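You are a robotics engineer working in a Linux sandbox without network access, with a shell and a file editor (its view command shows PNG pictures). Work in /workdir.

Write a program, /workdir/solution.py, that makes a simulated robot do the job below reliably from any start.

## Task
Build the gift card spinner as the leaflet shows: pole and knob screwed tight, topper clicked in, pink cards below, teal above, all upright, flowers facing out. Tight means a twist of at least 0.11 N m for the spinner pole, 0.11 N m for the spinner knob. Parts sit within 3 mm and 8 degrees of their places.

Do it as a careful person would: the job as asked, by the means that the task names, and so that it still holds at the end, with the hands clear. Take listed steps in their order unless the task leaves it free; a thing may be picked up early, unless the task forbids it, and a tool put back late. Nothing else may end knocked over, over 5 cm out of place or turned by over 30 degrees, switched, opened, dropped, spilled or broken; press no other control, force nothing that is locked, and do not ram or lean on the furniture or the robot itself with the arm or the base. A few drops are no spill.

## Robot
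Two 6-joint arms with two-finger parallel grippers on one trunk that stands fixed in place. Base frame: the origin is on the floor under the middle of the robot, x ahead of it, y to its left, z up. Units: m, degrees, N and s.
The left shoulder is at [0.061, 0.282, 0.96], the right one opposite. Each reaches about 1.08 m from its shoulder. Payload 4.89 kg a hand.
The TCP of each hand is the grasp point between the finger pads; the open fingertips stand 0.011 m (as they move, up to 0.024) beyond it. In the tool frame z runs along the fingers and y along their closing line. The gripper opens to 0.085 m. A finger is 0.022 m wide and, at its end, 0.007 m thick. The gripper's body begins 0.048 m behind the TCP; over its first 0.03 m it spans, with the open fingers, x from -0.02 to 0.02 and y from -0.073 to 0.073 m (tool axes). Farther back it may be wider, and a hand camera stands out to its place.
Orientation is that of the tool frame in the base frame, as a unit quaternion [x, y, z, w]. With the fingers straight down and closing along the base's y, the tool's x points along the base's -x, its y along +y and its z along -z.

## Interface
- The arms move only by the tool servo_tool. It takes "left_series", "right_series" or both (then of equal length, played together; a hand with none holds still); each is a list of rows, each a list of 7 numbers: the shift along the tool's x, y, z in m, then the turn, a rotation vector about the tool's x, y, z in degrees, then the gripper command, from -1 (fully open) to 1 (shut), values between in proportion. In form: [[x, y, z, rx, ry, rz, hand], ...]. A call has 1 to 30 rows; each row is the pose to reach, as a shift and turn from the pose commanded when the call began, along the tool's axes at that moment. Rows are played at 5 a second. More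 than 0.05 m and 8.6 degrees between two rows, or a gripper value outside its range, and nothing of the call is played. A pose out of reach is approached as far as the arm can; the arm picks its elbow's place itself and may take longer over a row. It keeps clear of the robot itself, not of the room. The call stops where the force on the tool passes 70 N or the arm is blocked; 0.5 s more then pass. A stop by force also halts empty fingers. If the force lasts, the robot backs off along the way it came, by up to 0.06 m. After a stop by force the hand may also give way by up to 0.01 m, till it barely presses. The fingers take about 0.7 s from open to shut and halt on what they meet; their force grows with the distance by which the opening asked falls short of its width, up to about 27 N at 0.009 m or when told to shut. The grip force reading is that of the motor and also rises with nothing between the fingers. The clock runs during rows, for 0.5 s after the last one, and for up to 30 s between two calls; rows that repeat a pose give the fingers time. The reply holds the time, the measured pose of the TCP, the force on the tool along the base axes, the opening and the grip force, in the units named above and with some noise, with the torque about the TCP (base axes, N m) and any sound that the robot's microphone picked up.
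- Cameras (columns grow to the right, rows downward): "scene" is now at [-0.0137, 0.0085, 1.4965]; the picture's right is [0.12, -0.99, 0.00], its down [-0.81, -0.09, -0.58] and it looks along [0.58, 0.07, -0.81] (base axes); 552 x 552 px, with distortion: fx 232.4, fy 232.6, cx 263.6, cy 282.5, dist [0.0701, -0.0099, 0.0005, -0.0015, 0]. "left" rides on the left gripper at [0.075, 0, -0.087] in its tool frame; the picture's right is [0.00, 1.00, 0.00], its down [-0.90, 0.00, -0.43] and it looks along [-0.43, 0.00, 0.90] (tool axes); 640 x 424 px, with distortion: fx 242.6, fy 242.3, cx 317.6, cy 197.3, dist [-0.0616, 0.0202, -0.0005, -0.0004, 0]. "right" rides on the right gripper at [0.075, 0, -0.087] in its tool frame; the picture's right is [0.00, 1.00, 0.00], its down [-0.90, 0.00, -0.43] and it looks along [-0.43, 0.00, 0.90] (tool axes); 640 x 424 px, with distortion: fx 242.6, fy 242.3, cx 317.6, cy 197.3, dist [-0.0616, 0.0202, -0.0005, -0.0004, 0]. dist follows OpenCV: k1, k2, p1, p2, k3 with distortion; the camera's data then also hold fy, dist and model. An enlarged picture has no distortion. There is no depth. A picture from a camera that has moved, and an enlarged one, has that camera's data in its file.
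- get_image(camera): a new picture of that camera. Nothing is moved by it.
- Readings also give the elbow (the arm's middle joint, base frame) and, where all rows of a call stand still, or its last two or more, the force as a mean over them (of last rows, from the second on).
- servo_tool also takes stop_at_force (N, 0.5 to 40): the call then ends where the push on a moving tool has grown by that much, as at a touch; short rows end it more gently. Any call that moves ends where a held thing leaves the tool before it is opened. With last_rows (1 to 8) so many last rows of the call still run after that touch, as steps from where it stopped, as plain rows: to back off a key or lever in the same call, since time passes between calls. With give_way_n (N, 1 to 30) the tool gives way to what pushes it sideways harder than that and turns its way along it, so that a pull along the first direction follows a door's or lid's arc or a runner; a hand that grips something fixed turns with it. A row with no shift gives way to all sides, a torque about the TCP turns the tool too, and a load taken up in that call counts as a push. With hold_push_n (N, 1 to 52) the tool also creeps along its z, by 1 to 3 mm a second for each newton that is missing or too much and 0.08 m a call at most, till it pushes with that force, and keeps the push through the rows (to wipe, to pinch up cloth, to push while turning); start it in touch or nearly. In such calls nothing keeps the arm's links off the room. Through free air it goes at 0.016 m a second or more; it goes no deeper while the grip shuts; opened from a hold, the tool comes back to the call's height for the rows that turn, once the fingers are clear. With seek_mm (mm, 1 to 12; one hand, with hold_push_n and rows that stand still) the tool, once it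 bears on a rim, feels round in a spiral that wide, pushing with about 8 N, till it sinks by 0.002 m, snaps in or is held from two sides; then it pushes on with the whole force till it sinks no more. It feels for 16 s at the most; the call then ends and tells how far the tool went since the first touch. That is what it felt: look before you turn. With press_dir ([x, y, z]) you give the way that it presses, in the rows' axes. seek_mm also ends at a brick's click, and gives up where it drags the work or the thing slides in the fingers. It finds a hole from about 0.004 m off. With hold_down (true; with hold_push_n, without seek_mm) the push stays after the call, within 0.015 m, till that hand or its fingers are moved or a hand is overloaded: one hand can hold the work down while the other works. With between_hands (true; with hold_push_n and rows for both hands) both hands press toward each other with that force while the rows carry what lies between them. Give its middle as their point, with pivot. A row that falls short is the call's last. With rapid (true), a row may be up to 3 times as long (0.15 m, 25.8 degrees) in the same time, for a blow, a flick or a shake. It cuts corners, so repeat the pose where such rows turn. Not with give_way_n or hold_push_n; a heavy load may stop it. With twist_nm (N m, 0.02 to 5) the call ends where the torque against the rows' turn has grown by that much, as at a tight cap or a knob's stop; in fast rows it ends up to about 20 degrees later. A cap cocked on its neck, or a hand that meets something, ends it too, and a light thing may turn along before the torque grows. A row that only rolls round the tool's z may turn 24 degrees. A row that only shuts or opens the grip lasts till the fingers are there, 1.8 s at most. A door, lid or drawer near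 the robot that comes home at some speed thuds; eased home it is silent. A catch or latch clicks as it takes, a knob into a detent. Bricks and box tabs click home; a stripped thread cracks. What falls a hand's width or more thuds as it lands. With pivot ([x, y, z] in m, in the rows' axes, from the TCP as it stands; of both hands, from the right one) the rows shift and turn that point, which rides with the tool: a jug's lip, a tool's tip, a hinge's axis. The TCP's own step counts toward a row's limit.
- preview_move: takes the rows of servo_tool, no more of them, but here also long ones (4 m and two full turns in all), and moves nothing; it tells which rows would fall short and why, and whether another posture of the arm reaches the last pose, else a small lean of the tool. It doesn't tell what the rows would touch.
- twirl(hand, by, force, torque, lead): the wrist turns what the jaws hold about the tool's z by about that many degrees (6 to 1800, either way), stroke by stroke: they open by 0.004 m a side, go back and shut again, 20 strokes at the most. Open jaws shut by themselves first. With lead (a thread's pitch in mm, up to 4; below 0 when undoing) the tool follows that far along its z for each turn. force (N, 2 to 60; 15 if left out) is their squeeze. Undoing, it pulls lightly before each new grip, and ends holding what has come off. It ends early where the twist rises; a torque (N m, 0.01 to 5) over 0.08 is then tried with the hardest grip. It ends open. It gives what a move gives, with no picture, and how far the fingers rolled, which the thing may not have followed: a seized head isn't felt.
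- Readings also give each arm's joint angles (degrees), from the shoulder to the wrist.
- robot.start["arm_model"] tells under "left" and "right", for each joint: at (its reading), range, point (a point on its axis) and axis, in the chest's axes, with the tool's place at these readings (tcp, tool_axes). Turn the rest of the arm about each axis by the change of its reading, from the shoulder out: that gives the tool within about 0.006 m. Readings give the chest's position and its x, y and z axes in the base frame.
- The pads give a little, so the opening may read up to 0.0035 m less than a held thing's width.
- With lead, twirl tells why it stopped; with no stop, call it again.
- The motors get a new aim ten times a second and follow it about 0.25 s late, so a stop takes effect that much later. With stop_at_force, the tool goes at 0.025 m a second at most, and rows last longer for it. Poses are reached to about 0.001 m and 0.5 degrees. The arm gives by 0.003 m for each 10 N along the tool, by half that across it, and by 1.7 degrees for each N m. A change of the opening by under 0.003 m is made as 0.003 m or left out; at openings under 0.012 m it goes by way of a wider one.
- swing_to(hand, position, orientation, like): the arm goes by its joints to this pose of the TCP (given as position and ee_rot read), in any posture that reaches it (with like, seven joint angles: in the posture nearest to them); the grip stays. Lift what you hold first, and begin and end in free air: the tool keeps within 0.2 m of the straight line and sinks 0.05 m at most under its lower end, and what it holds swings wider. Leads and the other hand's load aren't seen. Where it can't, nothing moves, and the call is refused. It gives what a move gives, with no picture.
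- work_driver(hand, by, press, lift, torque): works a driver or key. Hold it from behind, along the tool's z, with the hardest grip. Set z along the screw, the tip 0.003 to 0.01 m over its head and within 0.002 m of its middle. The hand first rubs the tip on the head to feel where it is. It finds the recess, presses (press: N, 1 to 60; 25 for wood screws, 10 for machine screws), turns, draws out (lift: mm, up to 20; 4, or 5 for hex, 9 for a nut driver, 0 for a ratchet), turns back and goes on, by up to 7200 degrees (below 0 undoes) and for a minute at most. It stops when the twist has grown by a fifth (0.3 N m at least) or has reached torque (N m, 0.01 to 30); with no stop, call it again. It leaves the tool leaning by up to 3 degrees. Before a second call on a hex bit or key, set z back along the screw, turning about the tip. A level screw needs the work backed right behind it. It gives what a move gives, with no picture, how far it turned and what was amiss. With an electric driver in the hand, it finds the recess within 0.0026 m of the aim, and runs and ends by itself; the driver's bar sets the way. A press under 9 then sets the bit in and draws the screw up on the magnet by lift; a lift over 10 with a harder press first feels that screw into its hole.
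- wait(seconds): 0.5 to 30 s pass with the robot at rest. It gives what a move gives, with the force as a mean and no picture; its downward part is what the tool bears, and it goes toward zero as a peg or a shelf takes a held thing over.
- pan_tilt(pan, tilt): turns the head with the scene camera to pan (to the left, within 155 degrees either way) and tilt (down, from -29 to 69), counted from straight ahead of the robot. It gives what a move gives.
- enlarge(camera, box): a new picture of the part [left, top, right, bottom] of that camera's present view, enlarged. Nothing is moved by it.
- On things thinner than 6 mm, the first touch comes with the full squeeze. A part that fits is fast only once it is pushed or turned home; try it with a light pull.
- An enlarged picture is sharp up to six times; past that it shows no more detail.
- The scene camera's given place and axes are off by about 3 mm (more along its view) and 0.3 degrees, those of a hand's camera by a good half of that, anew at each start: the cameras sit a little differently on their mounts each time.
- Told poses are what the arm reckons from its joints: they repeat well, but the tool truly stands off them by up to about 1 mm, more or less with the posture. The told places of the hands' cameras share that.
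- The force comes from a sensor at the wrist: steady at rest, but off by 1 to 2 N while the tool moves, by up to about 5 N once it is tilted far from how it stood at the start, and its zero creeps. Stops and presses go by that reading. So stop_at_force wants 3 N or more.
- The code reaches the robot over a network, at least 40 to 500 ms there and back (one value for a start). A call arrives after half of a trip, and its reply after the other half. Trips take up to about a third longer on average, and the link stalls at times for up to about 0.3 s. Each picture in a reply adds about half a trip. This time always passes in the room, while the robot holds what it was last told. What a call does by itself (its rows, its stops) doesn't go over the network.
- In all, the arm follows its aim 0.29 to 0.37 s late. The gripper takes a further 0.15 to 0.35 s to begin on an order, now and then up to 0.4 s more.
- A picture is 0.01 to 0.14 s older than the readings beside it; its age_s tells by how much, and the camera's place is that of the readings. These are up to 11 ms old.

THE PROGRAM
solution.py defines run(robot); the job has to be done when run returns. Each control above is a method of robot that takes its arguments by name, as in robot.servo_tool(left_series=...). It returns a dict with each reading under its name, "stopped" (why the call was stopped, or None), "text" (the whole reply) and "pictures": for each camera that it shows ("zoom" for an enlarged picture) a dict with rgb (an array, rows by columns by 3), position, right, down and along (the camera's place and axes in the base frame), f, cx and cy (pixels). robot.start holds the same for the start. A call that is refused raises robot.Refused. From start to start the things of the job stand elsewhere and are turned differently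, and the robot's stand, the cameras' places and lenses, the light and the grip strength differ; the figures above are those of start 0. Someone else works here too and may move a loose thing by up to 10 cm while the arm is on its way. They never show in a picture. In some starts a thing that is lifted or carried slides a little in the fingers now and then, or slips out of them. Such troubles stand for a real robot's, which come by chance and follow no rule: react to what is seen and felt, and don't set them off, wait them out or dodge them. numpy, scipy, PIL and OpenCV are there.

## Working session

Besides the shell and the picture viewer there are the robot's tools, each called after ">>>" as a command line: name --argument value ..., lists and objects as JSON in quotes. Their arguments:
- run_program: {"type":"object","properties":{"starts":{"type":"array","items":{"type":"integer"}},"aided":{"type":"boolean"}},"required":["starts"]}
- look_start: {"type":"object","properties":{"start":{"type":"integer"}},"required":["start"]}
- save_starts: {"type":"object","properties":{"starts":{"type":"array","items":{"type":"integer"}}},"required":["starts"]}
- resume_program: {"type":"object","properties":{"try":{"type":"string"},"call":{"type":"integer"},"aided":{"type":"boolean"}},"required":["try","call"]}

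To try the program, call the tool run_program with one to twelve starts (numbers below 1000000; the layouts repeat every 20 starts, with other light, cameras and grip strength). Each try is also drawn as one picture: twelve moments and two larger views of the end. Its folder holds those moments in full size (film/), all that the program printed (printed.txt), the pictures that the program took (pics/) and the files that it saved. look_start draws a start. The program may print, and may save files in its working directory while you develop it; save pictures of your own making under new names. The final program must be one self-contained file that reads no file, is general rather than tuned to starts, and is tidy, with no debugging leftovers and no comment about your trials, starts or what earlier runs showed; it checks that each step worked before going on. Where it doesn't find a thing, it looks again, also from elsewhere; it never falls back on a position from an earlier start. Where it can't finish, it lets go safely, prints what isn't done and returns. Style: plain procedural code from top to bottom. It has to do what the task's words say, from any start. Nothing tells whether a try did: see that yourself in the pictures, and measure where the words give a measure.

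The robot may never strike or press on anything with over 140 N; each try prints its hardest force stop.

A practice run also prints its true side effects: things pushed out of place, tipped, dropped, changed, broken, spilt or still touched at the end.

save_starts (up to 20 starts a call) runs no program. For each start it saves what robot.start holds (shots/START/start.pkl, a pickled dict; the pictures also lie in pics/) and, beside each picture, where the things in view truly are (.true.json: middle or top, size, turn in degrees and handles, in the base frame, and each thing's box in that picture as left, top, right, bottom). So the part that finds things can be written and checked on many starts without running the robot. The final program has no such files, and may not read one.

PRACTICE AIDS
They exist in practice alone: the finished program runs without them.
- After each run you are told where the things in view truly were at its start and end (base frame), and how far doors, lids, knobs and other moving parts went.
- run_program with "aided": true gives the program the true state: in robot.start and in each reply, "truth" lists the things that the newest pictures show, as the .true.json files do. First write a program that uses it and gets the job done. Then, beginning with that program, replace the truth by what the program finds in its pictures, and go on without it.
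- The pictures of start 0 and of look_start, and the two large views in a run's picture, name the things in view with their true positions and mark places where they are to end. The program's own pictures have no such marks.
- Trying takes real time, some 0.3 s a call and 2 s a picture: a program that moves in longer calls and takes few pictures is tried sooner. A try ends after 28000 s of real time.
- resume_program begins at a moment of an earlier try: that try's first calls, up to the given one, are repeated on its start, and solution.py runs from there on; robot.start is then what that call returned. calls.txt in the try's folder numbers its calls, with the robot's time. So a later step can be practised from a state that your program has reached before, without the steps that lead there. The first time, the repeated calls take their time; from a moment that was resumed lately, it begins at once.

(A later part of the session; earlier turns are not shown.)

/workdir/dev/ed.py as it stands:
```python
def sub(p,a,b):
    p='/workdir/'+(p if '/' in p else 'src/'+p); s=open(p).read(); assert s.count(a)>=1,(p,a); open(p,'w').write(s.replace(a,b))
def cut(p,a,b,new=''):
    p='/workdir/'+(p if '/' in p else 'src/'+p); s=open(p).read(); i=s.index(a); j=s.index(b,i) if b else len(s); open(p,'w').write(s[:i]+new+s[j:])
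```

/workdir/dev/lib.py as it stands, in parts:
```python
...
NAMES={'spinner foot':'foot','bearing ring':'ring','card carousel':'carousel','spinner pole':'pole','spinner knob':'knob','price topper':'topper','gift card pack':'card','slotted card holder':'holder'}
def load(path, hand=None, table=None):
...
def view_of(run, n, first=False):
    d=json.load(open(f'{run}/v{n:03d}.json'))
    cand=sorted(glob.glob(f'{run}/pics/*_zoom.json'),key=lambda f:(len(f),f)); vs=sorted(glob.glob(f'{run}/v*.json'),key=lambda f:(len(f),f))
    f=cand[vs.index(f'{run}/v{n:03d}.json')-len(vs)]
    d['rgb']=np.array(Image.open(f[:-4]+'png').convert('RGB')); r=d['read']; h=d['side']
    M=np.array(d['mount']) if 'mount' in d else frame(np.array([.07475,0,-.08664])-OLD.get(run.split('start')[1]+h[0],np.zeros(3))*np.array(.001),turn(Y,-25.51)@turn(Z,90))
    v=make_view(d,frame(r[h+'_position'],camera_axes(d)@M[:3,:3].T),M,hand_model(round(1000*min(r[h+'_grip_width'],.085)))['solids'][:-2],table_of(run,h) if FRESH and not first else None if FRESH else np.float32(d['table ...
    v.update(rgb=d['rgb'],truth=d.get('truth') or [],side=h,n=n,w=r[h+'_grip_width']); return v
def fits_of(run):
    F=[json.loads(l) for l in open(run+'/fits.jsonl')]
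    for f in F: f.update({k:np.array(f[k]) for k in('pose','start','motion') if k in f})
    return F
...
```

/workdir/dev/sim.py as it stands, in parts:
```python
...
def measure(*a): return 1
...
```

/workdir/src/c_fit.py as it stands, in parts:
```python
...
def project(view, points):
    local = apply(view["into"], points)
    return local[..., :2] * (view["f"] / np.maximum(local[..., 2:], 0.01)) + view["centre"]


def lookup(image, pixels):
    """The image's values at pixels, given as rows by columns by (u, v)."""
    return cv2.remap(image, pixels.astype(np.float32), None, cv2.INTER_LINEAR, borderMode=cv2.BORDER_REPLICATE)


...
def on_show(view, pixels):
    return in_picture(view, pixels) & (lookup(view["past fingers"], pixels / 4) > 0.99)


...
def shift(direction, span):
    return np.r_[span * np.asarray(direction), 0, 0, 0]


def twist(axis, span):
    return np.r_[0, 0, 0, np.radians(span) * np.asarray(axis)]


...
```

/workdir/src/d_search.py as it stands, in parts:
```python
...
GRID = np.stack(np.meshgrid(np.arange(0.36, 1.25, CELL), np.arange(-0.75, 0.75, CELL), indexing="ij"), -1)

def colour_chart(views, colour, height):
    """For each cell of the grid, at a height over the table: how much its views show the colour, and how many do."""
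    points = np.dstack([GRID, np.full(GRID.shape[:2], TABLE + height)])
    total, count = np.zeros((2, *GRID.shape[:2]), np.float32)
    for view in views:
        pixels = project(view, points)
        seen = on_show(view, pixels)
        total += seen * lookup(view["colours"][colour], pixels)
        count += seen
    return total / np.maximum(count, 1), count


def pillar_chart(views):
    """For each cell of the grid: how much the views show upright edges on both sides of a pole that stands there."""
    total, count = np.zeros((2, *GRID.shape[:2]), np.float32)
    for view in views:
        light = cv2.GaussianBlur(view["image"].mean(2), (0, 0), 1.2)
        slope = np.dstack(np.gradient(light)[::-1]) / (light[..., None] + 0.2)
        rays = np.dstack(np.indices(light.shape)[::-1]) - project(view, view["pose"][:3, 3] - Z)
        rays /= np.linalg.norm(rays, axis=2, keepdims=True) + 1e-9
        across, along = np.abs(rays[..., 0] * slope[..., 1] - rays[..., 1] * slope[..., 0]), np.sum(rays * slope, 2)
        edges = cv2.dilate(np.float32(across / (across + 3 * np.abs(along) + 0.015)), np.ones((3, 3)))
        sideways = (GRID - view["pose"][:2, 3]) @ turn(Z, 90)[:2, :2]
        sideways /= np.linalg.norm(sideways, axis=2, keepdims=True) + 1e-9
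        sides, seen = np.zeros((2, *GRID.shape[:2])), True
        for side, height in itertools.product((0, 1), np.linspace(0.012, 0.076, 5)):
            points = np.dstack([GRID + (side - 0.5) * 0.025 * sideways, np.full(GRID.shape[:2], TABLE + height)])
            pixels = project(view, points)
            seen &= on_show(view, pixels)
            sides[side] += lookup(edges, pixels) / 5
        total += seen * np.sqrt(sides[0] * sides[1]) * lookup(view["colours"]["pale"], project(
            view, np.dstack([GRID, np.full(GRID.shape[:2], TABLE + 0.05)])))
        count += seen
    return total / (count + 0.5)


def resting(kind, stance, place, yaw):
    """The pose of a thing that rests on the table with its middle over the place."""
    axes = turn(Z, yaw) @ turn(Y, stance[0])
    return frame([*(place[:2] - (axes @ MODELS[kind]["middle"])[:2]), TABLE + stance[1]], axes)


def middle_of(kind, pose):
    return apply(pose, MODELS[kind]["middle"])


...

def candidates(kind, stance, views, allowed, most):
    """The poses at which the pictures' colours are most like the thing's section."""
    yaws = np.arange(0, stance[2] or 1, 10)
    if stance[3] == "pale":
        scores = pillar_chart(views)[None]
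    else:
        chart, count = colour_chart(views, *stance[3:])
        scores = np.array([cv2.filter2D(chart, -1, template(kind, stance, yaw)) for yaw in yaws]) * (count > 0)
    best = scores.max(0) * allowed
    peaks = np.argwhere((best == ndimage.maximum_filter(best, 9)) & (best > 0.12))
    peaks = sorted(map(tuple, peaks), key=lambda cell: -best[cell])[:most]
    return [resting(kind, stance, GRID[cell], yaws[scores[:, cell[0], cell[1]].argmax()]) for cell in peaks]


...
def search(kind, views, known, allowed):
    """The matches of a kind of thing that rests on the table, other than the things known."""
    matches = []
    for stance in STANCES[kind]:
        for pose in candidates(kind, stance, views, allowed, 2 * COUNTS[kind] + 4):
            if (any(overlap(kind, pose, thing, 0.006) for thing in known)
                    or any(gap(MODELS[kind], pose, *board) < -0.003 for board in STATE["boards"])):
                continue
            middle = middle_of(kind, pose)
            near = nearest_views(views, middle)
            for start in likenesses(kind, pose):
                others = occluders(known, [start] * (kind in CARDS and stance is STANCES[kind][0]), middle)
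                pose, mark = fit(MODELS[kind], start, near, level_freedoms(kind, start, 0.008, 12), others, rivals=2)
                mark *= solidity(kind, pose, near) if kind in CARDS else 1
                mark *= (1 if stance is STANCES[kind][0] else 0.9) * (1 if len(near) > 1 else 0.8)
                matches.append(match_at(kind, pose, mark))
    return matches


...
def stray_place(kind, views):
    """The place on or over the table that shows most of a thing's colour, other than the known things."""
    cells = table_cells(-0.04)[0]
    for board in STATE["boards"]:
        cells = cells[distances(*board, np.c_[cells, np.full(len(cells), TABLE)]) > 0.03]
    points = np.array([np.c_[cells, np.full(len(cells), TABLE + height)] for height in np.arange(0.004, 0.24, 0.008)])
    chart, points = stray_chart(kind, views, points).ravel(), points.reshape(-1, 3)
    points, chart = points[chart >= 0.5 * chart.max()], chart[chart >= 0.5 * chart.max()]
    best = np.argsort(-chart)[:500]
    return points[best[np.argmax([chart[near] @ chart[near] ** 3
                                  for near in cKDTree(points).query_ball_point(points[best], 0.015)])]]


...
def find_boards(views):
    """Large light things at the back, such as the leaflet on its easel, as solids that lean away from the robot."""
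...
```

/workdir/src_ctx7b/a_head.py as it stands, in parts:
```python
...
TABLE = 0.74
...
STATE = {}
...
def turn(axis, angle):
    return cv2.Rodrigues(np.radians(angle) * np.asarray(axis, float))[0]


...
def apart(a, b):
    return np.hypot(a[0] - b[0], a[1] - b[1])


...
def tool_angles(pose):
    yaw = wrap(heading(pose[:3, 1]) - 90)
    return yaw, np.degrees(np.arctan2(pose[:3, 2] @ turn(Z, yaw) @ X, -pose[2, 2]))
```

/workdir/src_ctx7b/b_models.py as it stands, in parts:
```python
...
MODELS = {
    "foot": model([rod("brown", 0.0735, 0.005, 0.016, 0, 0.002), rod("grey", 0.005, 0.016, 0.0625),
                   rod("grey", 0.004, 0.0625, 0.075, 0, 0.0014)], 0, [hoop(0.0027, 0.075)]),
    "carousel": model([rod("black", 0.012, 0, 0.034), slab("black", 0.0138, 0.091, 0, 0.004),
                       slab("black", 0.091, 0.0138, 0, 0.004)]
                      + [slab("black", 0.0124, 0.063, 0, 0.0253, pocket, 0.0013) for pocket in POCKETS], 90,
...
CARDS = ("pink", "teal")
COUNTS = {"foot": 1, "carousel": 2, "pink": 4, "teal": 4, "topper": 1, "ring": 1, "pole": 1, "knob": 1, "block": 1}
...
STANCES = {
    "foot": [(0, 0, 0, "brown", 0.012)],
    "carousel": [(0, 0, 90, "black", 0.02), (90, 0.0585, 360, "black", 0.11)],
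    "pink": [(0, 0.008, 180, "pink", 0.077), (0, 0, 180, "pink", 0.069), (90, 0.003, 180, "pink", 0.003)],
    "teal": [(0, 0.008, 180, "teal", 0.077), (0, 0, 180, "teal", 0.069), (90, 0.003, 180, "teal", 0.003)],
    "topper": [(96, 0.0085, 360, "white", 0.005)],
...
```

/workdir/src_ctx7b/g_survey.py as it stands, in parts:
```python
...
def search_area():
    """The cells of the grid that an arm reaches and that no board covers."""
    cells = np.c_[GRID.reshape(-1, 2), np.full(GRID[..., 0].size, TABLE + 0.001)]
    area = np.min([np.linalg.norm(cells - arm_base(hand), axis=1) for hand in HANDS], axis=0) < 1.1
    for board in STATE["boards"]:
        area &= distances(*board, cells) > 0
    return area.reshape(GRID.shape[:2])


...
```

```bash
cd /workdir && export OMP_NUM_THREADS=1 OPENBLAS_NUM_THREADS=1 && cat > dev/t40.py <<'E'
# rank of the true candidate for each kind, on first surveys
exec(open('/workdir/dev/lib.py').read())
runs=sorted(glob.glob('runs/01[6-9]_start*'))[int(sys.argv[1])::2]
for run in runs:
    ns=[int(f[-8:-5]) for f in sorted(glob.glob(f'{run}/v???.json'))]; 
    views=[view_of(run,n) for n in ns if 14<=n<=36]
    STATE.update(things=[],slots=[],refuted=[]); STATE['boards']=find_boards(views); area=search_area()
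    tr={(t['name'],tuple(t['centre'])):t for v in views for t in v['truth']}.values(); out=[]
    for kind in STANCES:
        T=[t for t in tr if NAMES.get(t['name'],'block' if 'block' in t['name'] else None)==('card' if kind in CARDS else kind)]
        if not T: continue
        c=candidates(kind,STANCES[kind][0],views,area,60); mids=np.array([middle_of(kind,p)[:2] for p in c])
        r=sorted(next((i for i,m in enumerate(mids) if apart(m,t['centre'])<.009),99) for t in T)
        out.append(f'{kind}:{r[:COUNTS[kind]][-1]-COUNTS[kind]+1}/{len(c)}')
    print(run[5:],*out,flush=True)
E
(python3 dev/t40.py 0 > o1.txt 2>&1 & python3 dev/t40.py 1 > o2.txt 2>&1; wait); cat o1.txt o2.txt | sort
```

```text
016_start10 foot:0/2 carousel:0/54 pink:0/11 teal:0/16 topper:1/43 ring:0/27 pole:0/60 block:0/16 knob:0/24
016_start34 foot:0/14 carousel:0/50 pink:0/10 teal:0/7 topper:0/13 ring:0/9 pole:0/60 block:0/47 knob:0/60
016_start35 foot:0/8 carousel:0/42 pink:0/13 teal:0/6 topper:1/30 ring:0/16 pole:0/60 block:1/38 knob:0/55
016_start36 foot:0/16 carousel:0/45 pink:0/16 teal:0/4 topper:0/22 ring:0/15 pole:0/60 block:1/53 knob:0/60
016_start37 foot:0/2 carousel:0/60 pink:0/11 teal:0/11 topper:1/37 ring:0/29 pole:0/60 block:0/14 knob:0/25
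016_start38 foot:0/3 carousel:0/45 pink:0/11 teal:0/10 topper:1/51 ring:0/30 pole:0/60 block:0/11 knob:0/20
016_start39 foot:0/3 carousel:0/47 pink:2/10 teal:0/10 topper:0/53 ring:0/27 pole:0/60 block:1/22 knob:0/26
016_start4 foot:0/4 carousel:0/43 pink:0/11 teal:0/12 topper:1/50 ring:0/36 pole:3/60 block:1/11 knob:0/22
017_start41 foot:0/7 carousel:0/33 pink:0/10 teal:0/14 topper:1/26 ring:0/21 pole:0/60 block:1/31 knob:0/44
017_start43 foot:0/4 carousel:0/46 pink:0/6 teal:0/8 topper:1/40 ring:0/25 pole:0/60 block:1/30 knob:0/41
017_start45 foot:0/11 carousel:0/60 pink:0/8 teal:0/4 topper:0/24 ring:0/19 pole:0/60 block:0/42 knob:0/53
017_start47 foot:0/5 carousel:0/60 pink:0/13 teal:0/10 topper:1/49 ring:0/28 pole:0/60 block:0/8 knob:0/21
017_start48 foot:0/9 carousel:0/60 pink:0/13 teal:0/9 topper:0/34 ring:0/22 pole:0/60 block:0/23 knob:0/33
017_start49 foot:0/9 carousel:0/60 pink:0/10 teal:0/7 topper:0/33 ring:0/22 pole:0/60 block:0/35 knob:0/48
017_start52 foot:0/3 carousel:0/28 pink:0/10 teal:0/5 topper:0/17 ring:0/11 pole:0/60 block:1/19 knob:0/25
017_start53 foot:0/16 carousel:0/33 pink:0/8 teal:0/5 topper:1/24 ring:0/16 pole:1/60 block:0/32 knob:0/51
018_start60 foot:0/1 carousel:0/51 pink:0/8 teal:0/13 topper:1/51 ring:0/24 pole:0/60 block:1/16 knob:0/26
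018_start61 foot:0/16 carousel:0/29 pink:0/10 teal:0/6 topper:0/20 ring:0/14 pole:0/60 block:1/56 knob:0/60
018_start62 foot:0/1 carousel:0/35 pink:0/8 teal:0/15 topper:1/53 ring:0/32 pole:0/60 block:1/11 knob:0/19
018_start63 foot:0/3 carousel:0/49 pink:0/7 teal:0/10 topper:1/34 ring:0/21 pole:0/60 block:1/24 knob:0/41
018_start64 foot:0/4 carousel:0/28 pink:0/11 teal:0/5 topper:1/18 ring:0/17 pole:1/60 block:1/15 knob:0/32
018_start65 foot:0/9 carousel:0/54 pink:0/8 teal:0/8 topper:0/25 ring:0/18 pole:0/60 block:0/33 knob:0/46
018_start66 foot:0/5 carousel:0/49 pink:0/10 teal:0/11 topper:0/42 ring:0/25 pole:0/60 block:0/20 knob:0/35
018_start67 foot:0/6 carousel:0/51 pink:0/10 teal:0/7 topper:0/26 ring:0/19 pole:0/60 block:1/29 knob:0/60
019_start69 foot:0/15 carousel:0/35 pink:0/14 teal:0/6 topper:0/15 ring:0/6 pole:0/60 block:1/60 knob:0/60
019_start70 foot:0/3 carousel:0/45 pink:0/9 teal:0/19 topper:1/60 ring:0/44 pole:0/60 block:1/15 knob:0/27
019_start71 foot:0/3 carousel:0/36 pink:0/8 teal:0/14 topper:1/54 ring:0/31 pole:0/60 block:1/23 knob:0/34
019_start72 foot:0/4 carousel:0/35 pink:0/6 teal:0/7 topper:1/30 ring:0/22 pole:0/60 block:1/29 knob:0/33
019_start73 foot:0/6 carousel:0/45 pink:0/9 teal:0/7 topper:0/42 ring:0/26 pole:0/60 block:0/17 knob:0/30
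019_start75 foot:0/19 carousel:0/28 pink:1/10 teal:0/7 topper:1/26 ring:0/12 pole:0/60 block:2/45 knob:0/60
019_start77 foot:0/2 carousel:0/50 pink:0/16 teal:0/14 topper:1/58 ring:0/33 pole:14/60 block:0/12 knob:0/28
019_start80 foot:0/5 carousel:0/36 pink:0/5 teal:0/8 topper:0/32 ring:0/20 pole:0/60 block:1/13 knob:0/27
```

```bash
cd /workdir && export OMP_NUM_THREADS=1 OPENBLAS_NUM_THREADS=1 && cat > dev/t41.py <<'E'
exec(open('/workdir/dev/lib.py').read())
def parts(views):
    out=[]
    for view in views:
        light = cv2.GaussianBlur(view["image"].mean(2), (0, 0), 1.2)
        slope = np.dstack(np.gradient(light)[::-1]) / (light[..., None] + 0.2)
        rays = np.dstack(np.indices(light.shape)[::-1]) - project(view, view["pose"][:3, 3] - Z)
        rays /= np.linalg.norm(rays, axis=2, keepdims=True) + 1e-9
        across, along = np.abs(rays[..., 0] * slope[..., 1] - rays[..., 1] * slope[..., 0]), np.sum(rays * slope, 2)
        edges = cv2.dilate(np.float32(across / (across + 3 * np.abs(along) + 0.015)), np.ones((3, 3)))
        sideways = (GRID - view["pose"][:2, 3]) @ turn(Z, 90)[:2, :2]
        sideways /= np.linalg.norm(sideways, axis=2, keepdims=True) + 1e-9
        S=np.zeros((5,5,*GRID.shape[:2]),np.float32); seen=True
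        for i,o in enumerate((-.021,-.0125,0,.0125,.021)):
          for j,height in enumerate(np.linspace(0.012, 0.076, 5)):
            pixels = project(view, np.dstack([GRID + o * sideways, np.full(GRID.shape[:2], TABLE + height)]))
            if i in(1,3): seen &= on_show(view, pixels)
            S[i,j]= lookup(edges, pixels)
        pale=[lookup(view["colours"]["pale"], project(view, np.dstack([GRID, np.full(GRID.shape[:2], TABLE + h)]))) for h in (.02,.05,.075)]
        out.append((S,seen,pale))
    return out
def variants(P):
    V={}
    def agg(f,off=.5): return sum(s*f(S,p) for S,s,p in P)/(sum(s.astype(float) for S,s,p in P)+off)
    base=lambda S: np.sqrt(S[1].mean(0)*S[3].mean(0))
    V['now']=agg(lambda S,p:base(S)*p[1])
    V['out']=agg(lambda S,p:(base(S)-.5*(S[0]+S[4]).mean(0)/2)*p[1])
    V['out1']=agg(lambda S,p:(base(S)-(S[0]+S[4]).mean(0)/2)*p[1])
    V['mid']=agg(lambda S,p:(base(S)-.5*S[2].mean(0))*p[1])
    V['all']=agg(lambda S,p:(base(S)-.7*(S[0]+S[4]+S[2]).mean(0)/3)*p[1])
    V['off2']=agg(lambda S,p:base(S)*p[1],2)
    V['pale3']=agg(lambda S,p:base(S)*p[0]*p[1]*p[2])
    V['out,off1.5']=agg(lambda S,p:(base(S)-.5*(S[0]+S[4]).mean(0)/2)*p[1],1.5)
    return V
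runs=sorted(glob.glob('runs/01[6-9]_start*'))[int(sys.argv[1])::2]
for run in runs:
    ns=[int(f[-8:-5]) for f in sorted(glob.glob(f'{run}/v???.json'))]; 
    views=[view_of(run,n) for n in ns if 14<=n<=36]
    STATE.update(things=[],slots=[],refuted=[]); STATE['boards']=find_boards(views); area=search_area()
    t=[t for v in views for t in v['truth'] if t['name']=='spinner pole'][0]; near=np.linalg.norm(GRID-t['centre'][:2],axis=2)
    print(run[5:],*['%s %.2f'%(k,(c*area)[near<.008].max()/(c*area)[near>.03].max()) for k,c in variants(parts(views)).items()],flush=True)
E
(python3 dev/t41.py 0 > o1.txt 2>&1 & python3 dev/t41.py 1 > o2.txt 2>&1; wait); cat o1.txt o2.txt | sort -k3 | head -14; cat o1.txt o2.txt | awk '{for(i=3;i<=NF;i+=2){s[i]+=$i; if(!(i in m)||$i<m[i])m[i]=$i; n[i]=$(i-1)}} END{for(i=3;i<=17;i+=2)print n[i],s[i]/NR,m[i]}'
```

```text
019_start77 now 0.83 out 0.85 out1 0.84 mid 0.70 all 0.77 off2 0.97 pale3 0.51 out,off1.5 1.00
016_start4 now 0.91 out 0.97 out1 1.18 mid 0.87 all 0.98 off2 0.95 pale3 0.78 out,off1.5 1.02
018_start64 now 0.95 out 1.05 out1 1.31 mid 0.85 all 1.00 off2 0.91 pale3 0.93 out,off1.5 1.02
017_start53 now 0.97 out 0.95 out1 0.84 mid 0.81 all 0.90 off2 0.90 pale3 0.79 out,off1.5 0.95
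017_start52 now 1.01 out 1.25 out1 1.61 mid 0.94 all 1.27 off2 0.90 pale3 0.89 out,off1.5 1.12
019_start70 now 1.03 out 1.16 out1 1.51 mid 1.19 all 1.36 off2 1.03 pale3 0.96 out,off1.5 1.16
016_start38 now 1.04 out 1.06 out1 1.03 mid 0.84 all 0.99 off2 1.00 pale3 0.89 out,off1.5 1.21
016_start34 now 1.09 out 1.09 out1 1.02 mid 0.97 all 1.03 off2 1.28 pale3 1.02 out,off1.5 1.29
016_start35 now 1.12 out 1.06 out1 0.85 mid 1.07 all 1.03 off2 1.12 pale3 0.96 out,off1.5 1.22
017_start41 now 1.13 out 1.10 out1 1.01 mid 1.11 all 1.20 off2 1.13 pale3 0.91 out,off1.5 1.23
018_start61 now 1.13 out 1.15 out1 1.12 mid 1.08 all 1.17 off2 1.13 pale3 1.03 out,off1.5 1.28
016_start37 now 1.13 out 1.22 out1 1.16 mid 0.94 all 1.12 off2 1.18 pale3 0.71 out,off1.5 1.47
019_start75 now 1.15 out 1.06 out1 0.77 mid 1.01 all 1.05 off2 1.20 pale3 1.04 out,off1.5 1.23
017_start49 now 1.19 out 1.18 out1 1.04 mid 1.04 all 1.09 off2 1.41 pale3 1.03 out,off1.5 1.57
now 1.17406 0.83
out 1.25063 0.85
out1 1.28031 0.77
mid 1.10406 0.70
all 1.27969 0.77
off2 1.20531 0.90
pale3 1.005 0.51
out,off1.5 1.38125 0.95
```

```bash
cd /workdir && export OMP_NUM_THREADS=1 OPENBLAS_NUM_THREADS=1 && python3 - <<'E'
exec(open('dev/ed.py').read())
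cut('d_search.py','def pillar_chart','def resting','''def pillar_chart(views):
    """For each cell of the grid: how much more the views show upright edges on both sides of a pole that stands there
    than next to it."""
    total, count = np.zeros((2, *GRID.shape[:2]), np.float32)
    for view in views:
        light = cv2.GaussianBlur(view["image"].mean(2), (0, 0), 1.2)
        slope = np.dstack(np.gradient(light)[::-1]) / (light[..., None] + 0.2)
        rays = np.dstack(np.indices(light.shape)[::-1]) - project(view, view["pose"][:3, 3] - Z)
        rays /= np.linalg.norm(rays, axis=2, keepdims=True) + 1e-9
        across, along = np.abs(rays[..., 0] * slope[..., 1] - rays[..., 1] * slope[..., 0]), np.sum(rays * slope, 2)
        edges = cv2.dilate(np.float32(across / (across + 3 * np.abs(along) + 0.015)), np.ones((3, 3)))
        sideways = (GRID - view["pose"][:2, 3]) @ turn(Z, 90)[:2, :2]
        sideways /= np.linalg.norm(sideways, axis=2, keepdims=True) + 1e-9
        pixels = [[project(view, over_table(GRID + offset * sideways, height))
                   for height in np.linspace(0.012, 0.076, 5)] for offset in (-0.0125, 0.0125, -0.021, 0.021)]
        lines = [np.mean([lookup(edges, level) for level in line], axis=0) for line in pixels]
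        seen = np.all([on_show(view, level) for level in pixels[0] + pixels[1]], axis=0)
        pale = lookup(view["colours"]["pale"], project(view, over_table(GRID, 0.05)))
        total += seen * pale * (np.sqrt(lines[0] * lines[1]) - (lines[2] + lines[3]) / 4)
        count += seen
    return 2 * total / (count + 1.5)


''')
sub('d_search.py','''def colour_chart(views''','''def over_table(places, height):
    """The points at a height over places (x, y) on the table."""
    return np.insert(places, 2, TABLE + height, axis=-1)


def colour_chart(views''')
sub('d_search.py','''    points = np.dstack([GRID, np.full(GRID.shape[:2], TABLE + height)])
    total, count = np.zeros((2, *GRID.shape[:2]), np.float32)
    for view in views:
        pixels = project(view, points)
''','''    total, count = np.zeros((2, *GRID.shape[:2]), np.float32)
    for view in views:
        pixels = project(view, over_table(GRID, height))
''')
sub('d_search.py','def candidates(kind, stance, views, allowed, most):','def candidates(kind, stance, views, allowed):')
sub('d_search.py','''        scores = pillar_chart(views)[None]
    else:
        chart, count = colour_chart(views, *stance[3:])
''','''        scores, most = pillar_chart(views)[None], 30
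    else:
        (chart, count), most = colour_chart(views, *stance[3:]), 2 * COUNTS[kind] + 6
''')
sub('d_search.py','candidates(kind, stance, views, allowed, 2 * COUNTS[kind] + 4)','candidates(kind, stance, views, allowed)')
sub('d_search.py','np.c_[cells, np.full(len(cells), TABLE)]','over_table(cells, 0)')
sub('d_search.py','np.c_[cells, np.full(len(cells), TABLE + height)]','over_table(cells, height)')
sub('g_survey.py','np.c_[GRID.reshape(-1, 2), np.full(GRID[..., 0].size, TABLE + 0.001)]','over_table(GRID.reshape(-1, 2), 0.001)')
E
grep -n "np.full(" src/*.py | cut -c1-170
cat > dev/t42.py <<'E'
exec(open('/workdir/dev/lib.py').read())
runs=sorted(glob.glob('runs/01[6-9]_start*'))[int(sys.argv[1])::2]
for run in runs:
    ns=[int(f[-8:-5]) for f in sorted(glob.glob(f'{run}/v???.json'))]; 
    views=[view_of(run,n) for n in ns if 14<=n<=36]
    STATE.update(things=[],slots=[],refuted=[]); STATE['boards']=find_boards(views); area=search_area()
    t=[t for v in views for t in v['truth'] if t['name']=='spinner pole'][0]; near=np.linalg.norm(GRID-t['centre'][:2],axis=2)
    c=pillar_chart(views)*area; t0=time.time(); m=sorted(search('pole',views,[],area),key=lambda m:-m['mark'])
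    print(run[5:],'%.2f %.2f'%(c[near<.008].max(),c[near>.03].max()),[(round(float(x['mark']),2),int(1000*apart(middle_of('pole',x['pose']),t['centre']))) for x in m[:3]],'%.0fs'%(time.time()-t0),flush=True)
E
(python3 dev/t42.py 0 > o1.txt 2>&1 & python3 dev/t42.py 1 > o2.txt 2>&1; wait); cat o1.txt o2.txt | sort; python3 dev/t38.py
```

```text
src/b_models.py:43:    return np.c_[radius * np.cos(angles), radius * np.sin(angles), np.full(count, height)]
src/d_search.py:183:        eye, depths = view["pose"][:3, 3], np.full(view["image"].shape[:2], 9, np.float32)
016_start10 0.64 0.41 [(0.45, 2), (0.36, 223), (0.34, 295)] 6s
016_start34 0.57 0.44 [(0.47, 0), (0.31, 211), (0.3, 305)] 6s
016_start35 0.55 0.45 [(0.42, 0), (0.37, 406), (0.35, 330)] 6s
016_start36 0.66 0.41 [(0.47, 0), (0.33, 320), (0.32, 337)] 6s
016_start37 0.59 0.40 [(0.45, 0), (0.37, 450), (0.37, 390)] 6s
016_start38 0.55 0.45 [(0.45, 1), (0.37, 165), (0.37, 184)] 7s
016_start39 0.68 0.50 [(0.49, 2), (0.36, 312), (0.35, 196)] 6s
016_start4 0.50 0.49 [(0.43, 0), (0.34, 228), (0.34, 280)] 7s
017_start41 0.71 0.58 [(0.5, 0), (0.35, 275), (0.34, 405)] 6s
017_start43 0.65 0.43 [(0.43, 0), (0.35, 378), (0.33, 299)] 7s
017_start45 0.63 0.39 [(0.47, 0), (0.33, 66), (0.32, 452)] 7s
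017_start47 0.66 0.42 [(0.47, 0), (0.32, 427), (0.32, 45)] 7s
017_start48 0.72 0.40 [(0.45, 0), (0.36, 402), (0.35, 326)] 6s
017_start49 0.70 0.45 [(0.47, 1), (0.38, 270), (0.38, 336)] 6s
017_start52 0.50 0.45 [(0.46, 0), (0.38, 182), (0.37, 209)] 7s
017_start53 0.48 0.50 [(0.44, 0), (0.32, 346), (0.32, 321)] 6s
018_start60 0.58 0.43 [(0.5, 1), (0.33, 436), (0.32, 175)] 7s
018_start61 0.70 0.54 [(0.47, 0), (0.32, 406), (0.31, 371)] 6s
018_start62 0.60 0.46 [(0.47, 0), (0.34, 377), (0.33, 155)] 7s
018_start63 0.64 0.42 [(0.47, 0), (0.36, 381), (0.34, 378)] 7s
018_start64 0.49 0.49 [(0.47, 0), (0.36, 280), (0.36, 118)] 7s
018_start65 0.66 0.39 [(0.45, 0), (0.34, 347), (0.32, 337)] 6s
018_start66 0.73 0.48 [(0.43, 1), (0.34, 244), (0.33, 239)] 6s
018_start67 0.69 0.41 [(0.45, 0), (0.35, 345), (0.32, 363)] 6s
019_start69 0.70 0.46 [(0.47, 0), (0.37, 271), (0.35, 337)] 6s
019_start70 0.52 0.45 [(0.46, 0), (0.34, 298), (0.33, 283)] 7s
019_start71 0.71 0.42 [(0.46, 2), (0.36, 217), (0.34, 237)] 7s
019_start72 0.62 0.43 [(0.46, 0), (0.34, 386), (0.34, 396)] 7s
019_start73 0.57 0.42 [(0.43, 1), (0.37, 235), (0.36, 217)] 6s
019_start75 0.52 0.42 [(0.46, 1), (0.36, 408), (0.36, 328)] 6s
019_start77 0.46 0.46 [(0.47, 2), (0.39, 450), (0.37, 390)] 6s
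019_start80 0.61 0.45 [(0.47, 0), (0.35, 48), (0.31, 46)] 7s
014_start0 376 teal base [ 2.8 -6.5 -8.3] tool [-7.1 -0.8  8.2] dtilt -0.1 pitch -0
014_start0 379 teal base [-0.  -2.3 -3.2] tool [-2.1 -1.3  3.2] dtilt 1.8 pitch -2
014_start1 129 foot base [-0.3  0.3 -3.8] tool [1.1 0.1 3.7] dtilt 3.8 pitch 10
014_start4 228 pink base [-1.4 -0.5 -8.6] tool [-0.   0.3  8.7] dtilt -0.1 pitch -10
014_start4 278 pink base [-2.8 -0.8  3.3] tool [ 2.2  0.5 -3.8] dtilt 0.8 pitch 11
015_start2 461 topper base [ 2.1 -0.6 -7. ] tool [ 4.8 -1.2  5.3] dtilt 1.5 pitch 56
015_start2 464 topper base [ 0.7 -0.2 -0.5] tool [ 0.2 -0.5  0.7] dtilt 7.7 pitch 62
015_start4 46 foot base [-1.2  0.4 -5.1] tool [0.9 0.9 5.1] dtilt 0.9 pitch -0
015_start4 194 pink base [ 0.5 -0.3 -3.3] tool [0.  0.3 3.4] dtilt -0.2 pitch 10
015_start4 258 pink base [4.4 1.2 0.7] tool [-4.  -0.3  2.3] dtilt 172.6 pitch 40
015_start4 319 pink base [ 1.1  0.5 -0.3] tool [1.2 0.1 0.6] dtilt 179.8 pitch -10
015_start6 214 pink base [ 4.8 -0.1  8.4] tool [ 3.3  0.  -9. ] dtilt -0.2 pitch 10
015_start6 355 teal base [-1.5  0.9  2.7] tool [ 1.5  0.7 -2.7] dtilt -0.2 pitch 1
015_start6 418 topper base [-2.7  2.6  3.1] tool [ 2.4  1.  -4.1] dtilt -0.1 pitch 20
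016_start10 404 topper base [-1.2  8.1  1. ] tool [-8.2  1.3  0.4] dtilt -3.9 pitch 10
016_start10 406 topper base [-0.9 -4.8  4.1] tool [ 4.1  1.5 -4.7] dtilt -3.8 pitch 10
016_start35 331 teal base [-0.8  0.4 -5.8] tool [0.4 0.8 5.8] dtilt -0.2 pitch -0
016_start35 374 topper base [-1.5  3.7  5.1] tool [ 2.  -0.6 -6.1] dtilt 2.8 pitch -56
016_start37 398 topper base [ 1.  -1.3  2.4] tool [ 1.1  0.3 -2.6] dtilt 2.7 pitch -56
016_start37 401 topper base [ 3.3 -2.4 10.8] tool [ 7.   1.7 -9. ] dtilt 2.8 pitch -56
016_start39 202 pink base [-0.6 -0.7 -3.5] tool [-0.2  0.3  3.6] dtilt 0.7 pitch 10
016_start39 226 pink base [-0.2  0.3 -4. ] tool [ 1.  -0.   3.8] dtilt -0.1 pitch 10
016_start39 377 teal base [-0.2  0.1 -9.5] tool [0.2 0.2 9.5] dtilt -0.4 pitch -0
016_start39 398 teal base [ 0.1 -1.  -6.7] tool [0.9 0.1 6.7] dtilt -0.3 pitch -0
017_start41 133 foot base [ -4.1   2.1 -30.3] tool [ 4.6 -0.3 30.3] dtilt -0.1 pitch 0
017_start41 180 foot base [1.3 0.7 6.8] tool [-1.3  0.6 -6.8] dtilt 4.9 pitch 0
017_start41 317 foot base [ 2.1 -0.5  2.1] tool [-2.1 -0.5 -2.1] dtilt 3.6 pitch -0
017_start47 253 pink base [ 0.7  0.5 -7.9] tool [ 2.2 -0.2  7.6] dtilt -0.2 pitch 10
017_start48 289 pink base [-1.1 -0.9 -0.8] tool [ 0.9 -1.3  0.3] dtilt 178.5 pitch 39
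017_start49 89 foot base [  0.1   1.3 -30.1] tool [-0.8  1.2 30.1] dtilt -0.1 pitch -0
017_start49 91 foot base [  3.7   3.1 -11.4] tool [-6.6  1.  10.5] dtilt 5.9 pitch -10
018_start60 236 pink base [-0.3  0.3 -3.4] tool [ 0.5 -0.4  3.4] dtilt 1.7 pitch 10
018_start60 297 pink base [ 2.9 -2.2 -7.9] tool [-2.   1.3  8.3] dtilt -0.1 pitch 10
018_start60 381 knob base [ 2.   2.6 -0.8] tool [-1.8  1.2  2.5] dtilt 5.9 pitch 40
018_start60 785 teal base [-2.1  0.4  1.9] tool [2.6 1.1 0.2] dtilt 3.5 pitch -50
018_start61 221 pink base [ -0.4   0.  -19.6] tool [ 3.  -0.4 19.4] dtilt -0.2 pitch 9
018_start61 266 pink base [-1.2  0.4 -5.5] tool [1.3 1.3 5.3] dtilt -0.4 pitch 10
018_start61 557 teal base [ 0.1 -0.9 -0.8] tool [ 0.8 -0.7  0.3] dtilt 179.9 pitch 40
018_start61 580 teal base [20.1 11.7 -3.2] tool [-18.5   0.   14.4] dtilt 3.0 pitch 30
018_start62 312 pink base [-0.4  0.4 -0.8] tool [0.6 0.6 0.5] dtilt 179.9 pitch 40
018_start62 513 teal base [-0.  -0.7 -4.9] tool [ 0.  -0.7  4.9] dtilt -0.2 pitch 0
018_start62 578 teal base [-8.1  2.2  0.8] tool [ 5.8 -0.9 -6. ] dtilt 167.7 pitch 41
018_start62 580 teal base [-6.8  3.6  1.7] tool [ 4.7 -1.5 -6.2] dtilt 166.4 pitch 40
018_start62 582 teal base [-6.7  2.1 12.1] tool [ -1.8  -1.1 -13.8] dtilt 163.7 pitch 37
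018_start62 659 teal base [-4.5  1.5  2.3] tool [ 5.3 -0.3  0.8] dtilt 6.8 pitch -34
018_start62 673 teal base [ 0.4 -5.2 -0.1] tool [ 5.2 -0.5  0.1] dtilt 7.8 pitch -0
018_start62 747 topper base [0.2 1.9 1.5] tool [2.3 0.1 0.7] dtilt 2.7 pitch -56
018_start66 488 teal base [-0.6 -0.3 -0.5] tool [ 0.8  0.1 -0.1] dtilt 179.8 pitch 40
018_start67 48 ring base [-3.2 -0.7  0.1] tool [ 3.1 -0.7 -0.6] dtilt 0.5 pitch 10
018_start67 145 pole base [-0.2 -0.4  3.8] tool [ 2.7 -0.2 -2.8] dtilt 0.7 pitch -50
019_start70 213 pink base [ 0.2 -0.2 -6.2] tool [1.1 0.3 6.1] dtilt -0.4 pitch 10
019_start70 320 pink base [-1.   0.9 -4.9] tool [-0.5  0.4  5. ] dtilt 1.8 pitch 9
019_start70 524 topper base [4.1 0.2 0.7] tool [-4.1  0.2  0. ] dtilt -0.9 pitch 10
019_start70 543 topper base [ 0.6 -1.7  3.9] tool [ 2.3  0.3 -3.6] dtilt 2.7 pitch -56
019_start71 100 pole base [ -1.3   0.9 -12.8] tool [ 5.5  1.  11.6] dtilt -0.2 pitch 20
019_start71 132 pole base [ -1.3   0.1 -14. ] tool [ 6.   0.2 12.7] dtilt 0.7 pitch 20
019_start71 164 pole base [ -2.5   0.9 -13.7] tool [ 7.  1. 12.] dtilt 0.8 pitch 20
019_start71 196 pole base [ -1.9   0.5 -16.6] tool [ 7.4  0.6 14.9] dtilt 3.0 pitch 20
019_start71 198 pole base [ -3.1   0.1 -11.1] tool [6.7 0.2 9.4] dtilt 2.8 pitch 20
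019_start75 407 topper base [ 1.1 -2.4  4. ] tool [ 1.9  0.2 -4.4] dtilt 2.8 pitch -56
019_start80 133 pink base [ -2.4  -1.8 -12.9] tool [-0.7  0.3 13.3] dtilt 3.7 pitch 10
019_start80 198 pink base [-0.4 -0.6 -6.5] tool [ 1.8 -0.3  6.3] dtilt -0.0 pitch 10
019_start80 389 teal base [-0.   0.4 -5.2] tool [-0.4 -0.1  5.1] dtilt -0.2 pitch -0
019_start80 425 topper base [ 1.9  0.7 -0.2] tool [-1.   0.   1.7] dtilt 4.6 pitch 56
019_start80 438 topper base [5.  1.8 4.7] tool [-6.8 -0.5  1.9] dtilt 23.3 pitch 57
777
```

```bash
cd /workdir && export OMP_NUM_THREADS=1 OPENBLAS_NUM_THREADS=1 && python3 -c "
import json;d=json.load(open('runs/019_start80/v425.json'));print([t for t in d['truth'] if 'topper' in t['name']])" && cat > dev/t43.py <<'E'
# hypotheses of check_hold against truth
exec(open('/workdir/dev/lib.py').read())
kinds=sys.argv[1].split(','); runs=sorted(glob.glob('runs/01[4-9]_start*')+glob.glob('runs/02*_start*'))[int(sys.argv[2])::2]
for run in runs:
    if not glob.glob(run+'/fits.jsonl'): continue
    seen=set()
    for f in fits_of(run):
        b=f['before'][f['first']]; n=f['views'][0]
        if n in seen or len(f['views'])>1: continue
        seen.add(n)
        if b['state']!='held' or b['kind'] not in kinds: continue
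        v=view_of(run,n); k=b['kind']
        tr=[x for x in v['truth'] if NAMES.get(x['name'])==('card' if k in CARDS else k)]
        if not tr: continue
        STATE.update(refuted=[],things=[dict(x,pose=np.array(x['pose'])) for x in f['before']],slots=[np.array(s) for s in f['slots']]); t=STATE['things'][f['first']]
        start=t['pose']; x=min(tr,key=lambda x:np.linalg.norm(x['centre']-middle_of(k,start)))
        across, closing, along = v["tool"][:3, :3].T
        spin = [twist(start[:3, 2], 7)] if MODELS[k]["period"] else []
        settle = [shift(across, 0.0005), shift(closing, 0.0007), twist(across, 0.7)] + spin
        slide = [shift(across, 0.008), shift(along, 0.008)] + spin
        out=[]
        for steps in ([settle], [slide, settle], [slide + [twist(closing, 12)], settle], [[shift(Z,.024)],settle]):
            t['pose']=start; m=[measure([t],[v],fr,0) for fr in steps][-1]; P=t['pose']
            tip=np.degrees(Rotation.from_matrix(P[:3,:3]@start[:3,:3].T).as_rotvec()@closing)
            out.append('%.2f e%4.1f t%4.1f(%+5.1f)'%(m,1000*np.linalg.norm(x['centre']-middle_of(k,P)),np.degrees(np.arccos(min(1,abs(P[2,2])))),tip))
        print('%-12s %3d %-6s p%+3.0f T%4.1f'%(run[5:],n,k,tool_angles(v['tool'])[1],min(x['tilt'],180-x['tilt'])),*out,sep=' | ',flush=True)
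E
(python3 dev/t43.py topper 0 > o1.txt 2>&1 & python3 dev/t43.py topper 1 > o2.txt 2>&1; wait); cat o1.txt o2.txt | sort -k4,4 | sed 's/_start/_/; s/topper //' | cut -d'|' -f1-4
```

```text
[{'name': 'price topper', 'centre': [0.696, 0.035, 0.994], 'size': [0.056, 0.014, 0.055], 'yaw': 109.0, 'tilt': 5, 'foot_top_z': [0.966, 1.022]}]
014_3   455 p -1 T 0.0 | 0.57 e 1.5 t 0.2( -0.0) | 0.58 e 1.0 t 0.6( -0.0) | 0.59 e 2.7 t 1.6( +1.7) 
014_7   379 p +0 T 0.0 | 0.49 e 1.5 t 1.1( -0.0) | 0.52 e 1.0 t 0.4( +0.0) | 0.52 e 1.8 t 1.1( +0.7) 
014_8   372 p -1 T 0.0 | 0.49 e 1.7 t 0.8( -0.0) | 0.56 e 1.1 t 0.3( -0.0) | 0.55 e 2.7 t 1.3( +0.9) 
014_9   370 p +0 T 0.0 | 0.57 e 2.5 t 2.5( -0.0) | 0.59 e 0.5 t 0.6( -0.0) | 0.61 e 1.5 t 1.0( +1.0) 
016_39   48 p -0 T83.0 | 0.64 e 0.8 t83.8( -0.0) | 0.66 e 1.3 t83.8( -0.0) | 0.67 e 0.9 t83.1( +0.6) 
016_4   434 p -0 T84.0 | 0.57 e 0.9 t84.0( +0.0) | 0.59 e 1.3 t84.0( +0.0) | 0.59 e 1.5 t83.4( -0.6) 
018_64  475 p +0 T83.0 | 0.61 e 0.2 t84.0( +0.0) | 0.61 e 0.3 t84.0( +0.0) | 0.62 e 0.4 t82.7( -1.2) 
015_2   446 p+10 T85.0 | 0.63 e 1.8 t84.1( +0.0) | 0.65 e 0.9 t84.2( +0.0) | 0.65 e 0.9 t84.3( -0.1) 
016_10  404 p+10 T88.0 | 0.24 e 8.6 t84.1( -0.0) | 0.52 e 5.7 t84.1( -0.0) | 0.57 e 1.2 t87.4( +3.4) 
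016_10  406 p+10 T88.0 | 0.49 e 6.5 t84.2( -0.0) | 0.49 e 6.6 t84.2( -0.0) | 0.49 e 5.5 t84.9( +0.7) 
016_39  422 p+10 T84.0 | 0.63 e 2.1 t83.8( +0.0) | 0.62 e 1.3 t83.8( -0.0) | 0.63 e 1.4 t84.1( -0.3) 
018_62  691 p+10 T83.0 | 0.61 e 1.1 t83.7( +0.0) | 0.61 e 1.6 t83.7( +0.0) | 0.61 e 1.1 t82.9( +0.8) 
018_65  514 p+10 T84.0 | 0.61 e 0.7 t83.9( +0.0) | 0.61 e 1.4 t83.9( +0.0) | 0.61 e 1.2 t84.4( +0.5) 
019_70  524 p+10 T85.0 | 0.28 e 4.1 t84.1( -0.0) | 0.64 e 1.9 t84.1( +0.0) | 0.64 e 1.3 t84.8( +0.7) 
019_70  526 p+10 T85.0 | 0.64 e 1.8 t84.1( -0.0) | 0.64 e 1.7 t84.1( -0.0) | 0.64 e 0.9 t85.0( +0.9) 
015_0   399 p+20 T84.0 | 0.60 e 1.3 t83.9( +0.0) | 0.60 e 1.1 t83.9( -0.0) | 0.59 e 0.7 t83.5( +0.5) 
015_6   416 p+20 T84.0 | 0.64 e 0.2 t84.1( +0.0) | 0.65 e 1.9 t84.1( +0.0) | 0.66 e 1.5 t83.8( +0.3) 
015_6   418 p+20 T84.0 | 0.56 e 5.0 t83.9( -0.0) | 0.66 e 2.3 t83.9( +0.0) | 0.63 e 2.9 t84.3( -0.4) 
018_66  545 p+20 T84.0 | 0.64 e 1.4 t83.9( +0.0) | 0.66 e 0.9 t83.9( +0.0) | 0.66 e 0.7 t83.3( +0.6) 
019_80  410 p+20 T84.0 | 0.63 e 1.0 t83.9( +0.0) | 0.62 e 1.7 t83.9( +0.0) | 0.64 e 1.2 t83.4( +0.5) 
014_9   340 p+36 T 0.0 | 0.50 e 0.7 t 0.1( -0.0) | 0.50 e 0.7 t 0.1( -0.0) | 0.49 e 1.1 t 1.6( -1.5) 
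019_69  349 p+36 T 1.0 | 0.48 e 0.8 t 0.4( +0.0) | 0.48 e 0.8 t 0.5( +0.0) | 0.48 e 1.2 t 2.4( -2.5) 
016_36  410 p+45 T 1.0 | 0.45 e 0.6 t 0.3( +0.0) | 0.45 e 0.6 t 0.3( +0.0) | 0.45 e 0.6 t 0.4( +0.2) 
015_11  445 p+46 T 2.0 | 0.44 e 1.3 t 0.2( +0.0) | 0.45 e 3.1 t 0.7( +0.0) | 0.45 e 3.3 t 2.8( -2.6) 
015_12  378 p+46 T 1.0 | 0.44 e 0.4 t 0.4( -0.0) | 0.44 e 1.0 t 0.5( +0.0) | 0.44 e 1.0 t 0.3( +0.6) 
015_13  408 p+46 T 2.0 | 0.52 e 1.0 t 0.5( -0.0) | 0.52 e 2.2 t 0.4( -0.0) | 0.52 e 2.1 t 0.8( +1.2) 
015_2   518 p+46 T 1.0 | 0.48 e 1.3 t 0.6( +0.0) | 0.48 e 1.4 t 0.6( +0.0) | 0.48 e 1.5 t 1.1( +0.7) 
015_2   521 p+46 T 0.0 | 0.49 e 0.9 t 0.3( +0.0) | 0.49 e 1.2 t 0.1( -0.0) | 0.49 e 1.2 t 0.1( +0.2) 
015_6   434 p+46 T 0.0 | 0.52 e 0.9 t 0.5( -0.0) | 0.51 e 1.1 t 0.3( -0.0) | 0.53 e 1.2 t 1.6( +1.3) 
016_10  424 p+46 T 0.0 | 0.46 e 0.7 t 0.1( +0.0) | 0.47 e 1.1 t 0.2( -0.0) | 0.47 e 1.1 t 1.2( +1.3) 
016_38  408 p+46 T 0.0 | 0.45 e 0.8 t 0.4( +0.0) | 0.45 e 1.0 t 0.4( -0.0) | 0.45 e 1.0 t 1.2( +1.3) 
016_39  437 p+46 T 0.0 | 0.48 e 0.9 t 0.2( +0.0) | 0.48 e 1.1 t 0.2( -0.0) | 0.47 e 1.1 t 1.3( +1.4) 
014_3   429 p+56 T 1.0 | 0.46 e 1.5 t 0.3( -0.0) | 0.46 e 1.2 t 0.3( +0.0) | 0.46 e 1.1 t 0.9( +0.9) 
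014_8   339 p+56 T 0.0 | 0.45 e 0.6 t 0.3( -0.0) | 0.44 e 1.6 t 0.2( +0.0) | 0.45 e 1.1 t 2.1( +2.2) 
015_2   461 p+56 T 2.0 | 0.22 e 7.9 t 1.1( +0.0) | 0.47 e 1.5 t 0.6( -0.0) | 0.48 e 1.6 t 1.7( -1.3) 
017_48  603 p+56 T 1.0 | 0.46 e 0.9 t 0.4( +0.0) | 0.46 e 0.5 t 0.3( -0.0) | 0.46 e 0.5 t 1.3( +1.2) 
017_52  565 p+56 T 0.0 | 0.44 e 0.3 t 0.6( -0.0) | 0.45 e 1.6 t 0.4( +0.0) | 0.45 e 1.2 t 2.0( +2.1) 
017_53  478 p+56 T 0.0 | 0.46 e 1.3 t 0.2( -0.0) | 0.47 e 1.8 t 0.3( +0.0) | 0.47 e 1.6 t 1.2( +1.1) 
018_61  684 p+56 T 0.0 | 0.47 e 0.6 t 0.4( +0.0) | 0.47 e 0.6 t 0.4( -0.0) | 0.46 e 0.6 t 4.0( +3.7) 
018_65  533 p+56 T 1.0 | 0.45 e 1.0 t 0.5( -0.0) | 0.45 e 1.0 t 0.5( +0.0) | 0.45 e 0.9 t 1.2( +0.9) 
018_66  561 p+56 T 0.0 | 0.51 e 0.2 t 0.5( -0.0) | 0.50 e 0.2 t 0.3( -0.0) | 0.49 e 2.0 t 7.4( +7.4) 
019_72  464 p+56 T 1.0 | 0.44 e 0.9 t 0.2( -0.0) | 0.46 e 1.5 t 0.2( -0.0) | 0.46 e 1.4 t 0.8( +0.9) 
019_80  425 p+56 T 5.0 | 0.48 e 2.2 t 0.8( +0.0) | 0.50 e 0.3 t 0.5( +0.0) | 0.50 e 1.1 t 3.8( -4.0) 
016_34  378 p+57 T 2.0 | 0.44 e 1.2 t 0.2( -0.0) | 0.44 e 1.3 t 0.2( -0.0) | 0.44 e 1.3 t 0.2( +0.3) 
019_73  395 p+57 T 0.0 | 0.50 e 1.3 t 0.5( +0.0) | 0.51 e 2.1 t 0.4( +0.0) | 0.51 e 1.2 t 4.0( +4.3) 
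019_80  438 p+57 T24.0 | 0.27 e 6.3 t 0.7( -0.0) | 0.39 e 6.4 t 0.7( -0.0) | 0.48 e 1.1 t24.1(-23.5) 
015_2   464 p+62 T 8.0 | 0.47 e 1.0 t 0.4( -0.0) | 0.48 e 1.6 t 0.5( +0.0) | 0.47 e 1.6 t 6.9( -7.2) 
014_7   356 p+66 T 1.0 | 0.43 e 1.7 t 0.2( -0.0) | 0.43 e 2.3 t 0.3( -0.0) | 0.43 e 2.1 t 0.5( +0.5) 
015_0   414 p+66 T 1.0 | 0.45 e 1.2 t 0.3( -0.0) | 0.46 e 1.5 t 0.3( +0.0) | 0.46 e 1.4 t 0.7( +0.5) 
017_47  576 p+66 T 0.0 | 0.49 e 1.2 t 0.3( +0.0) | 0.49 e 2.2 t 0.4( -0.0) | 0.49 e 2.0 t 1.0( +1.0) 
018_63  573 p+66 T 0.0 | 0.47 e 0.9 t 0.2( -0.0) | 0.47 e 1.4 t 0.1( +0.0) | 0.47 e 1.1 t 1.2( +1.2) 
018_67  512 p+66 T 0.0 | 0.47 e 0.9 t 0.3( -0.0) | 0.47 e 1.2 t 0.1( +0.0) | 0.47 e 1.0 t 1.2( +1.0) 
016_34  362 p-10 T84.0 | 0.61 e 1.0 t84.0( -0.0) | 0.61 e 0.3 t84.0( -0.0) | 0.61 e 0.5 t84.3( -0.4) 
018_64  581 p-32 T 1.0 | 0.78 e 2.4 t 1.6( +0.0) | 0.70 e10.0 t 0.5( +0.0) | 0.83 e 2.0 t 1.4( +1.2) 
019_70  546 p-53 T 0.0 | 0.67 e 1.1 t 0.3( -0.0) | 0.67 e 1.1 t 0.3( -0.0) | 0.67 e 1.0 t 0.4( -0.1) 
019_75  410 p-53 T 0.0 | 0.63 e 0.7 t 0.2( -0.0) | 0.63 e 0.7 t 0.2( -0.0) | 0.63 e 0.7 t 0.2( -0.0) 
016_35  374 p-56 T 3.0 | 0.60 e 7.0 t 1.7( -0.0) | 0.57 e 8.3 t 1.3( +0.0) | 0.64 e 1.5 t 2.5( +2.1) 
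016_37  398 p-56 T 3.0 | 0.34 e 3.2 t 2.0( +0.0) | 0.55 e11.0 t 1.6( -0.1) | 0.64 e 0.3 t 3.0( +2.8) 
016_37  401 p-56 T 3.0 | 0.55 e11.6 t 0.1( +0.0) | 0.55 e11.9 t 0.1( -0.0) | 0.55 e11.6 t 0.2( +0.1) 
016_4   451 p-56 T 1.0 | 0.68 e 1.2 t 1.2( -0.0) | 0.69 e 1.6 t 0.6( -0.0) | 0.69 e 1.0 t 1.1( +0.6) 
018_62  747 p-56 T 3.0 | 0.48 e 1.3 t 2.0( +0.0) | 0.50 e10.9 t 1.2( +0.0) | 0.67 e 0.2 t 3.0( +3.1) 
019_70  543 p-56 T 3.0 | 0.52 e 5.0 t 2.5( +0.0) | 0.53 e10.0 t 0.4( -0.0) | 0.66 e 0.5 t 2.8( +2.6) 
019_75  407 p-56 T 3.0 | 0.43 e 5.4 t 2.9( +0.0) | 0.45 e10.6 t 0.8( -0.0) | 0.61 e 0.7 t 2.8( +2.9) 
```

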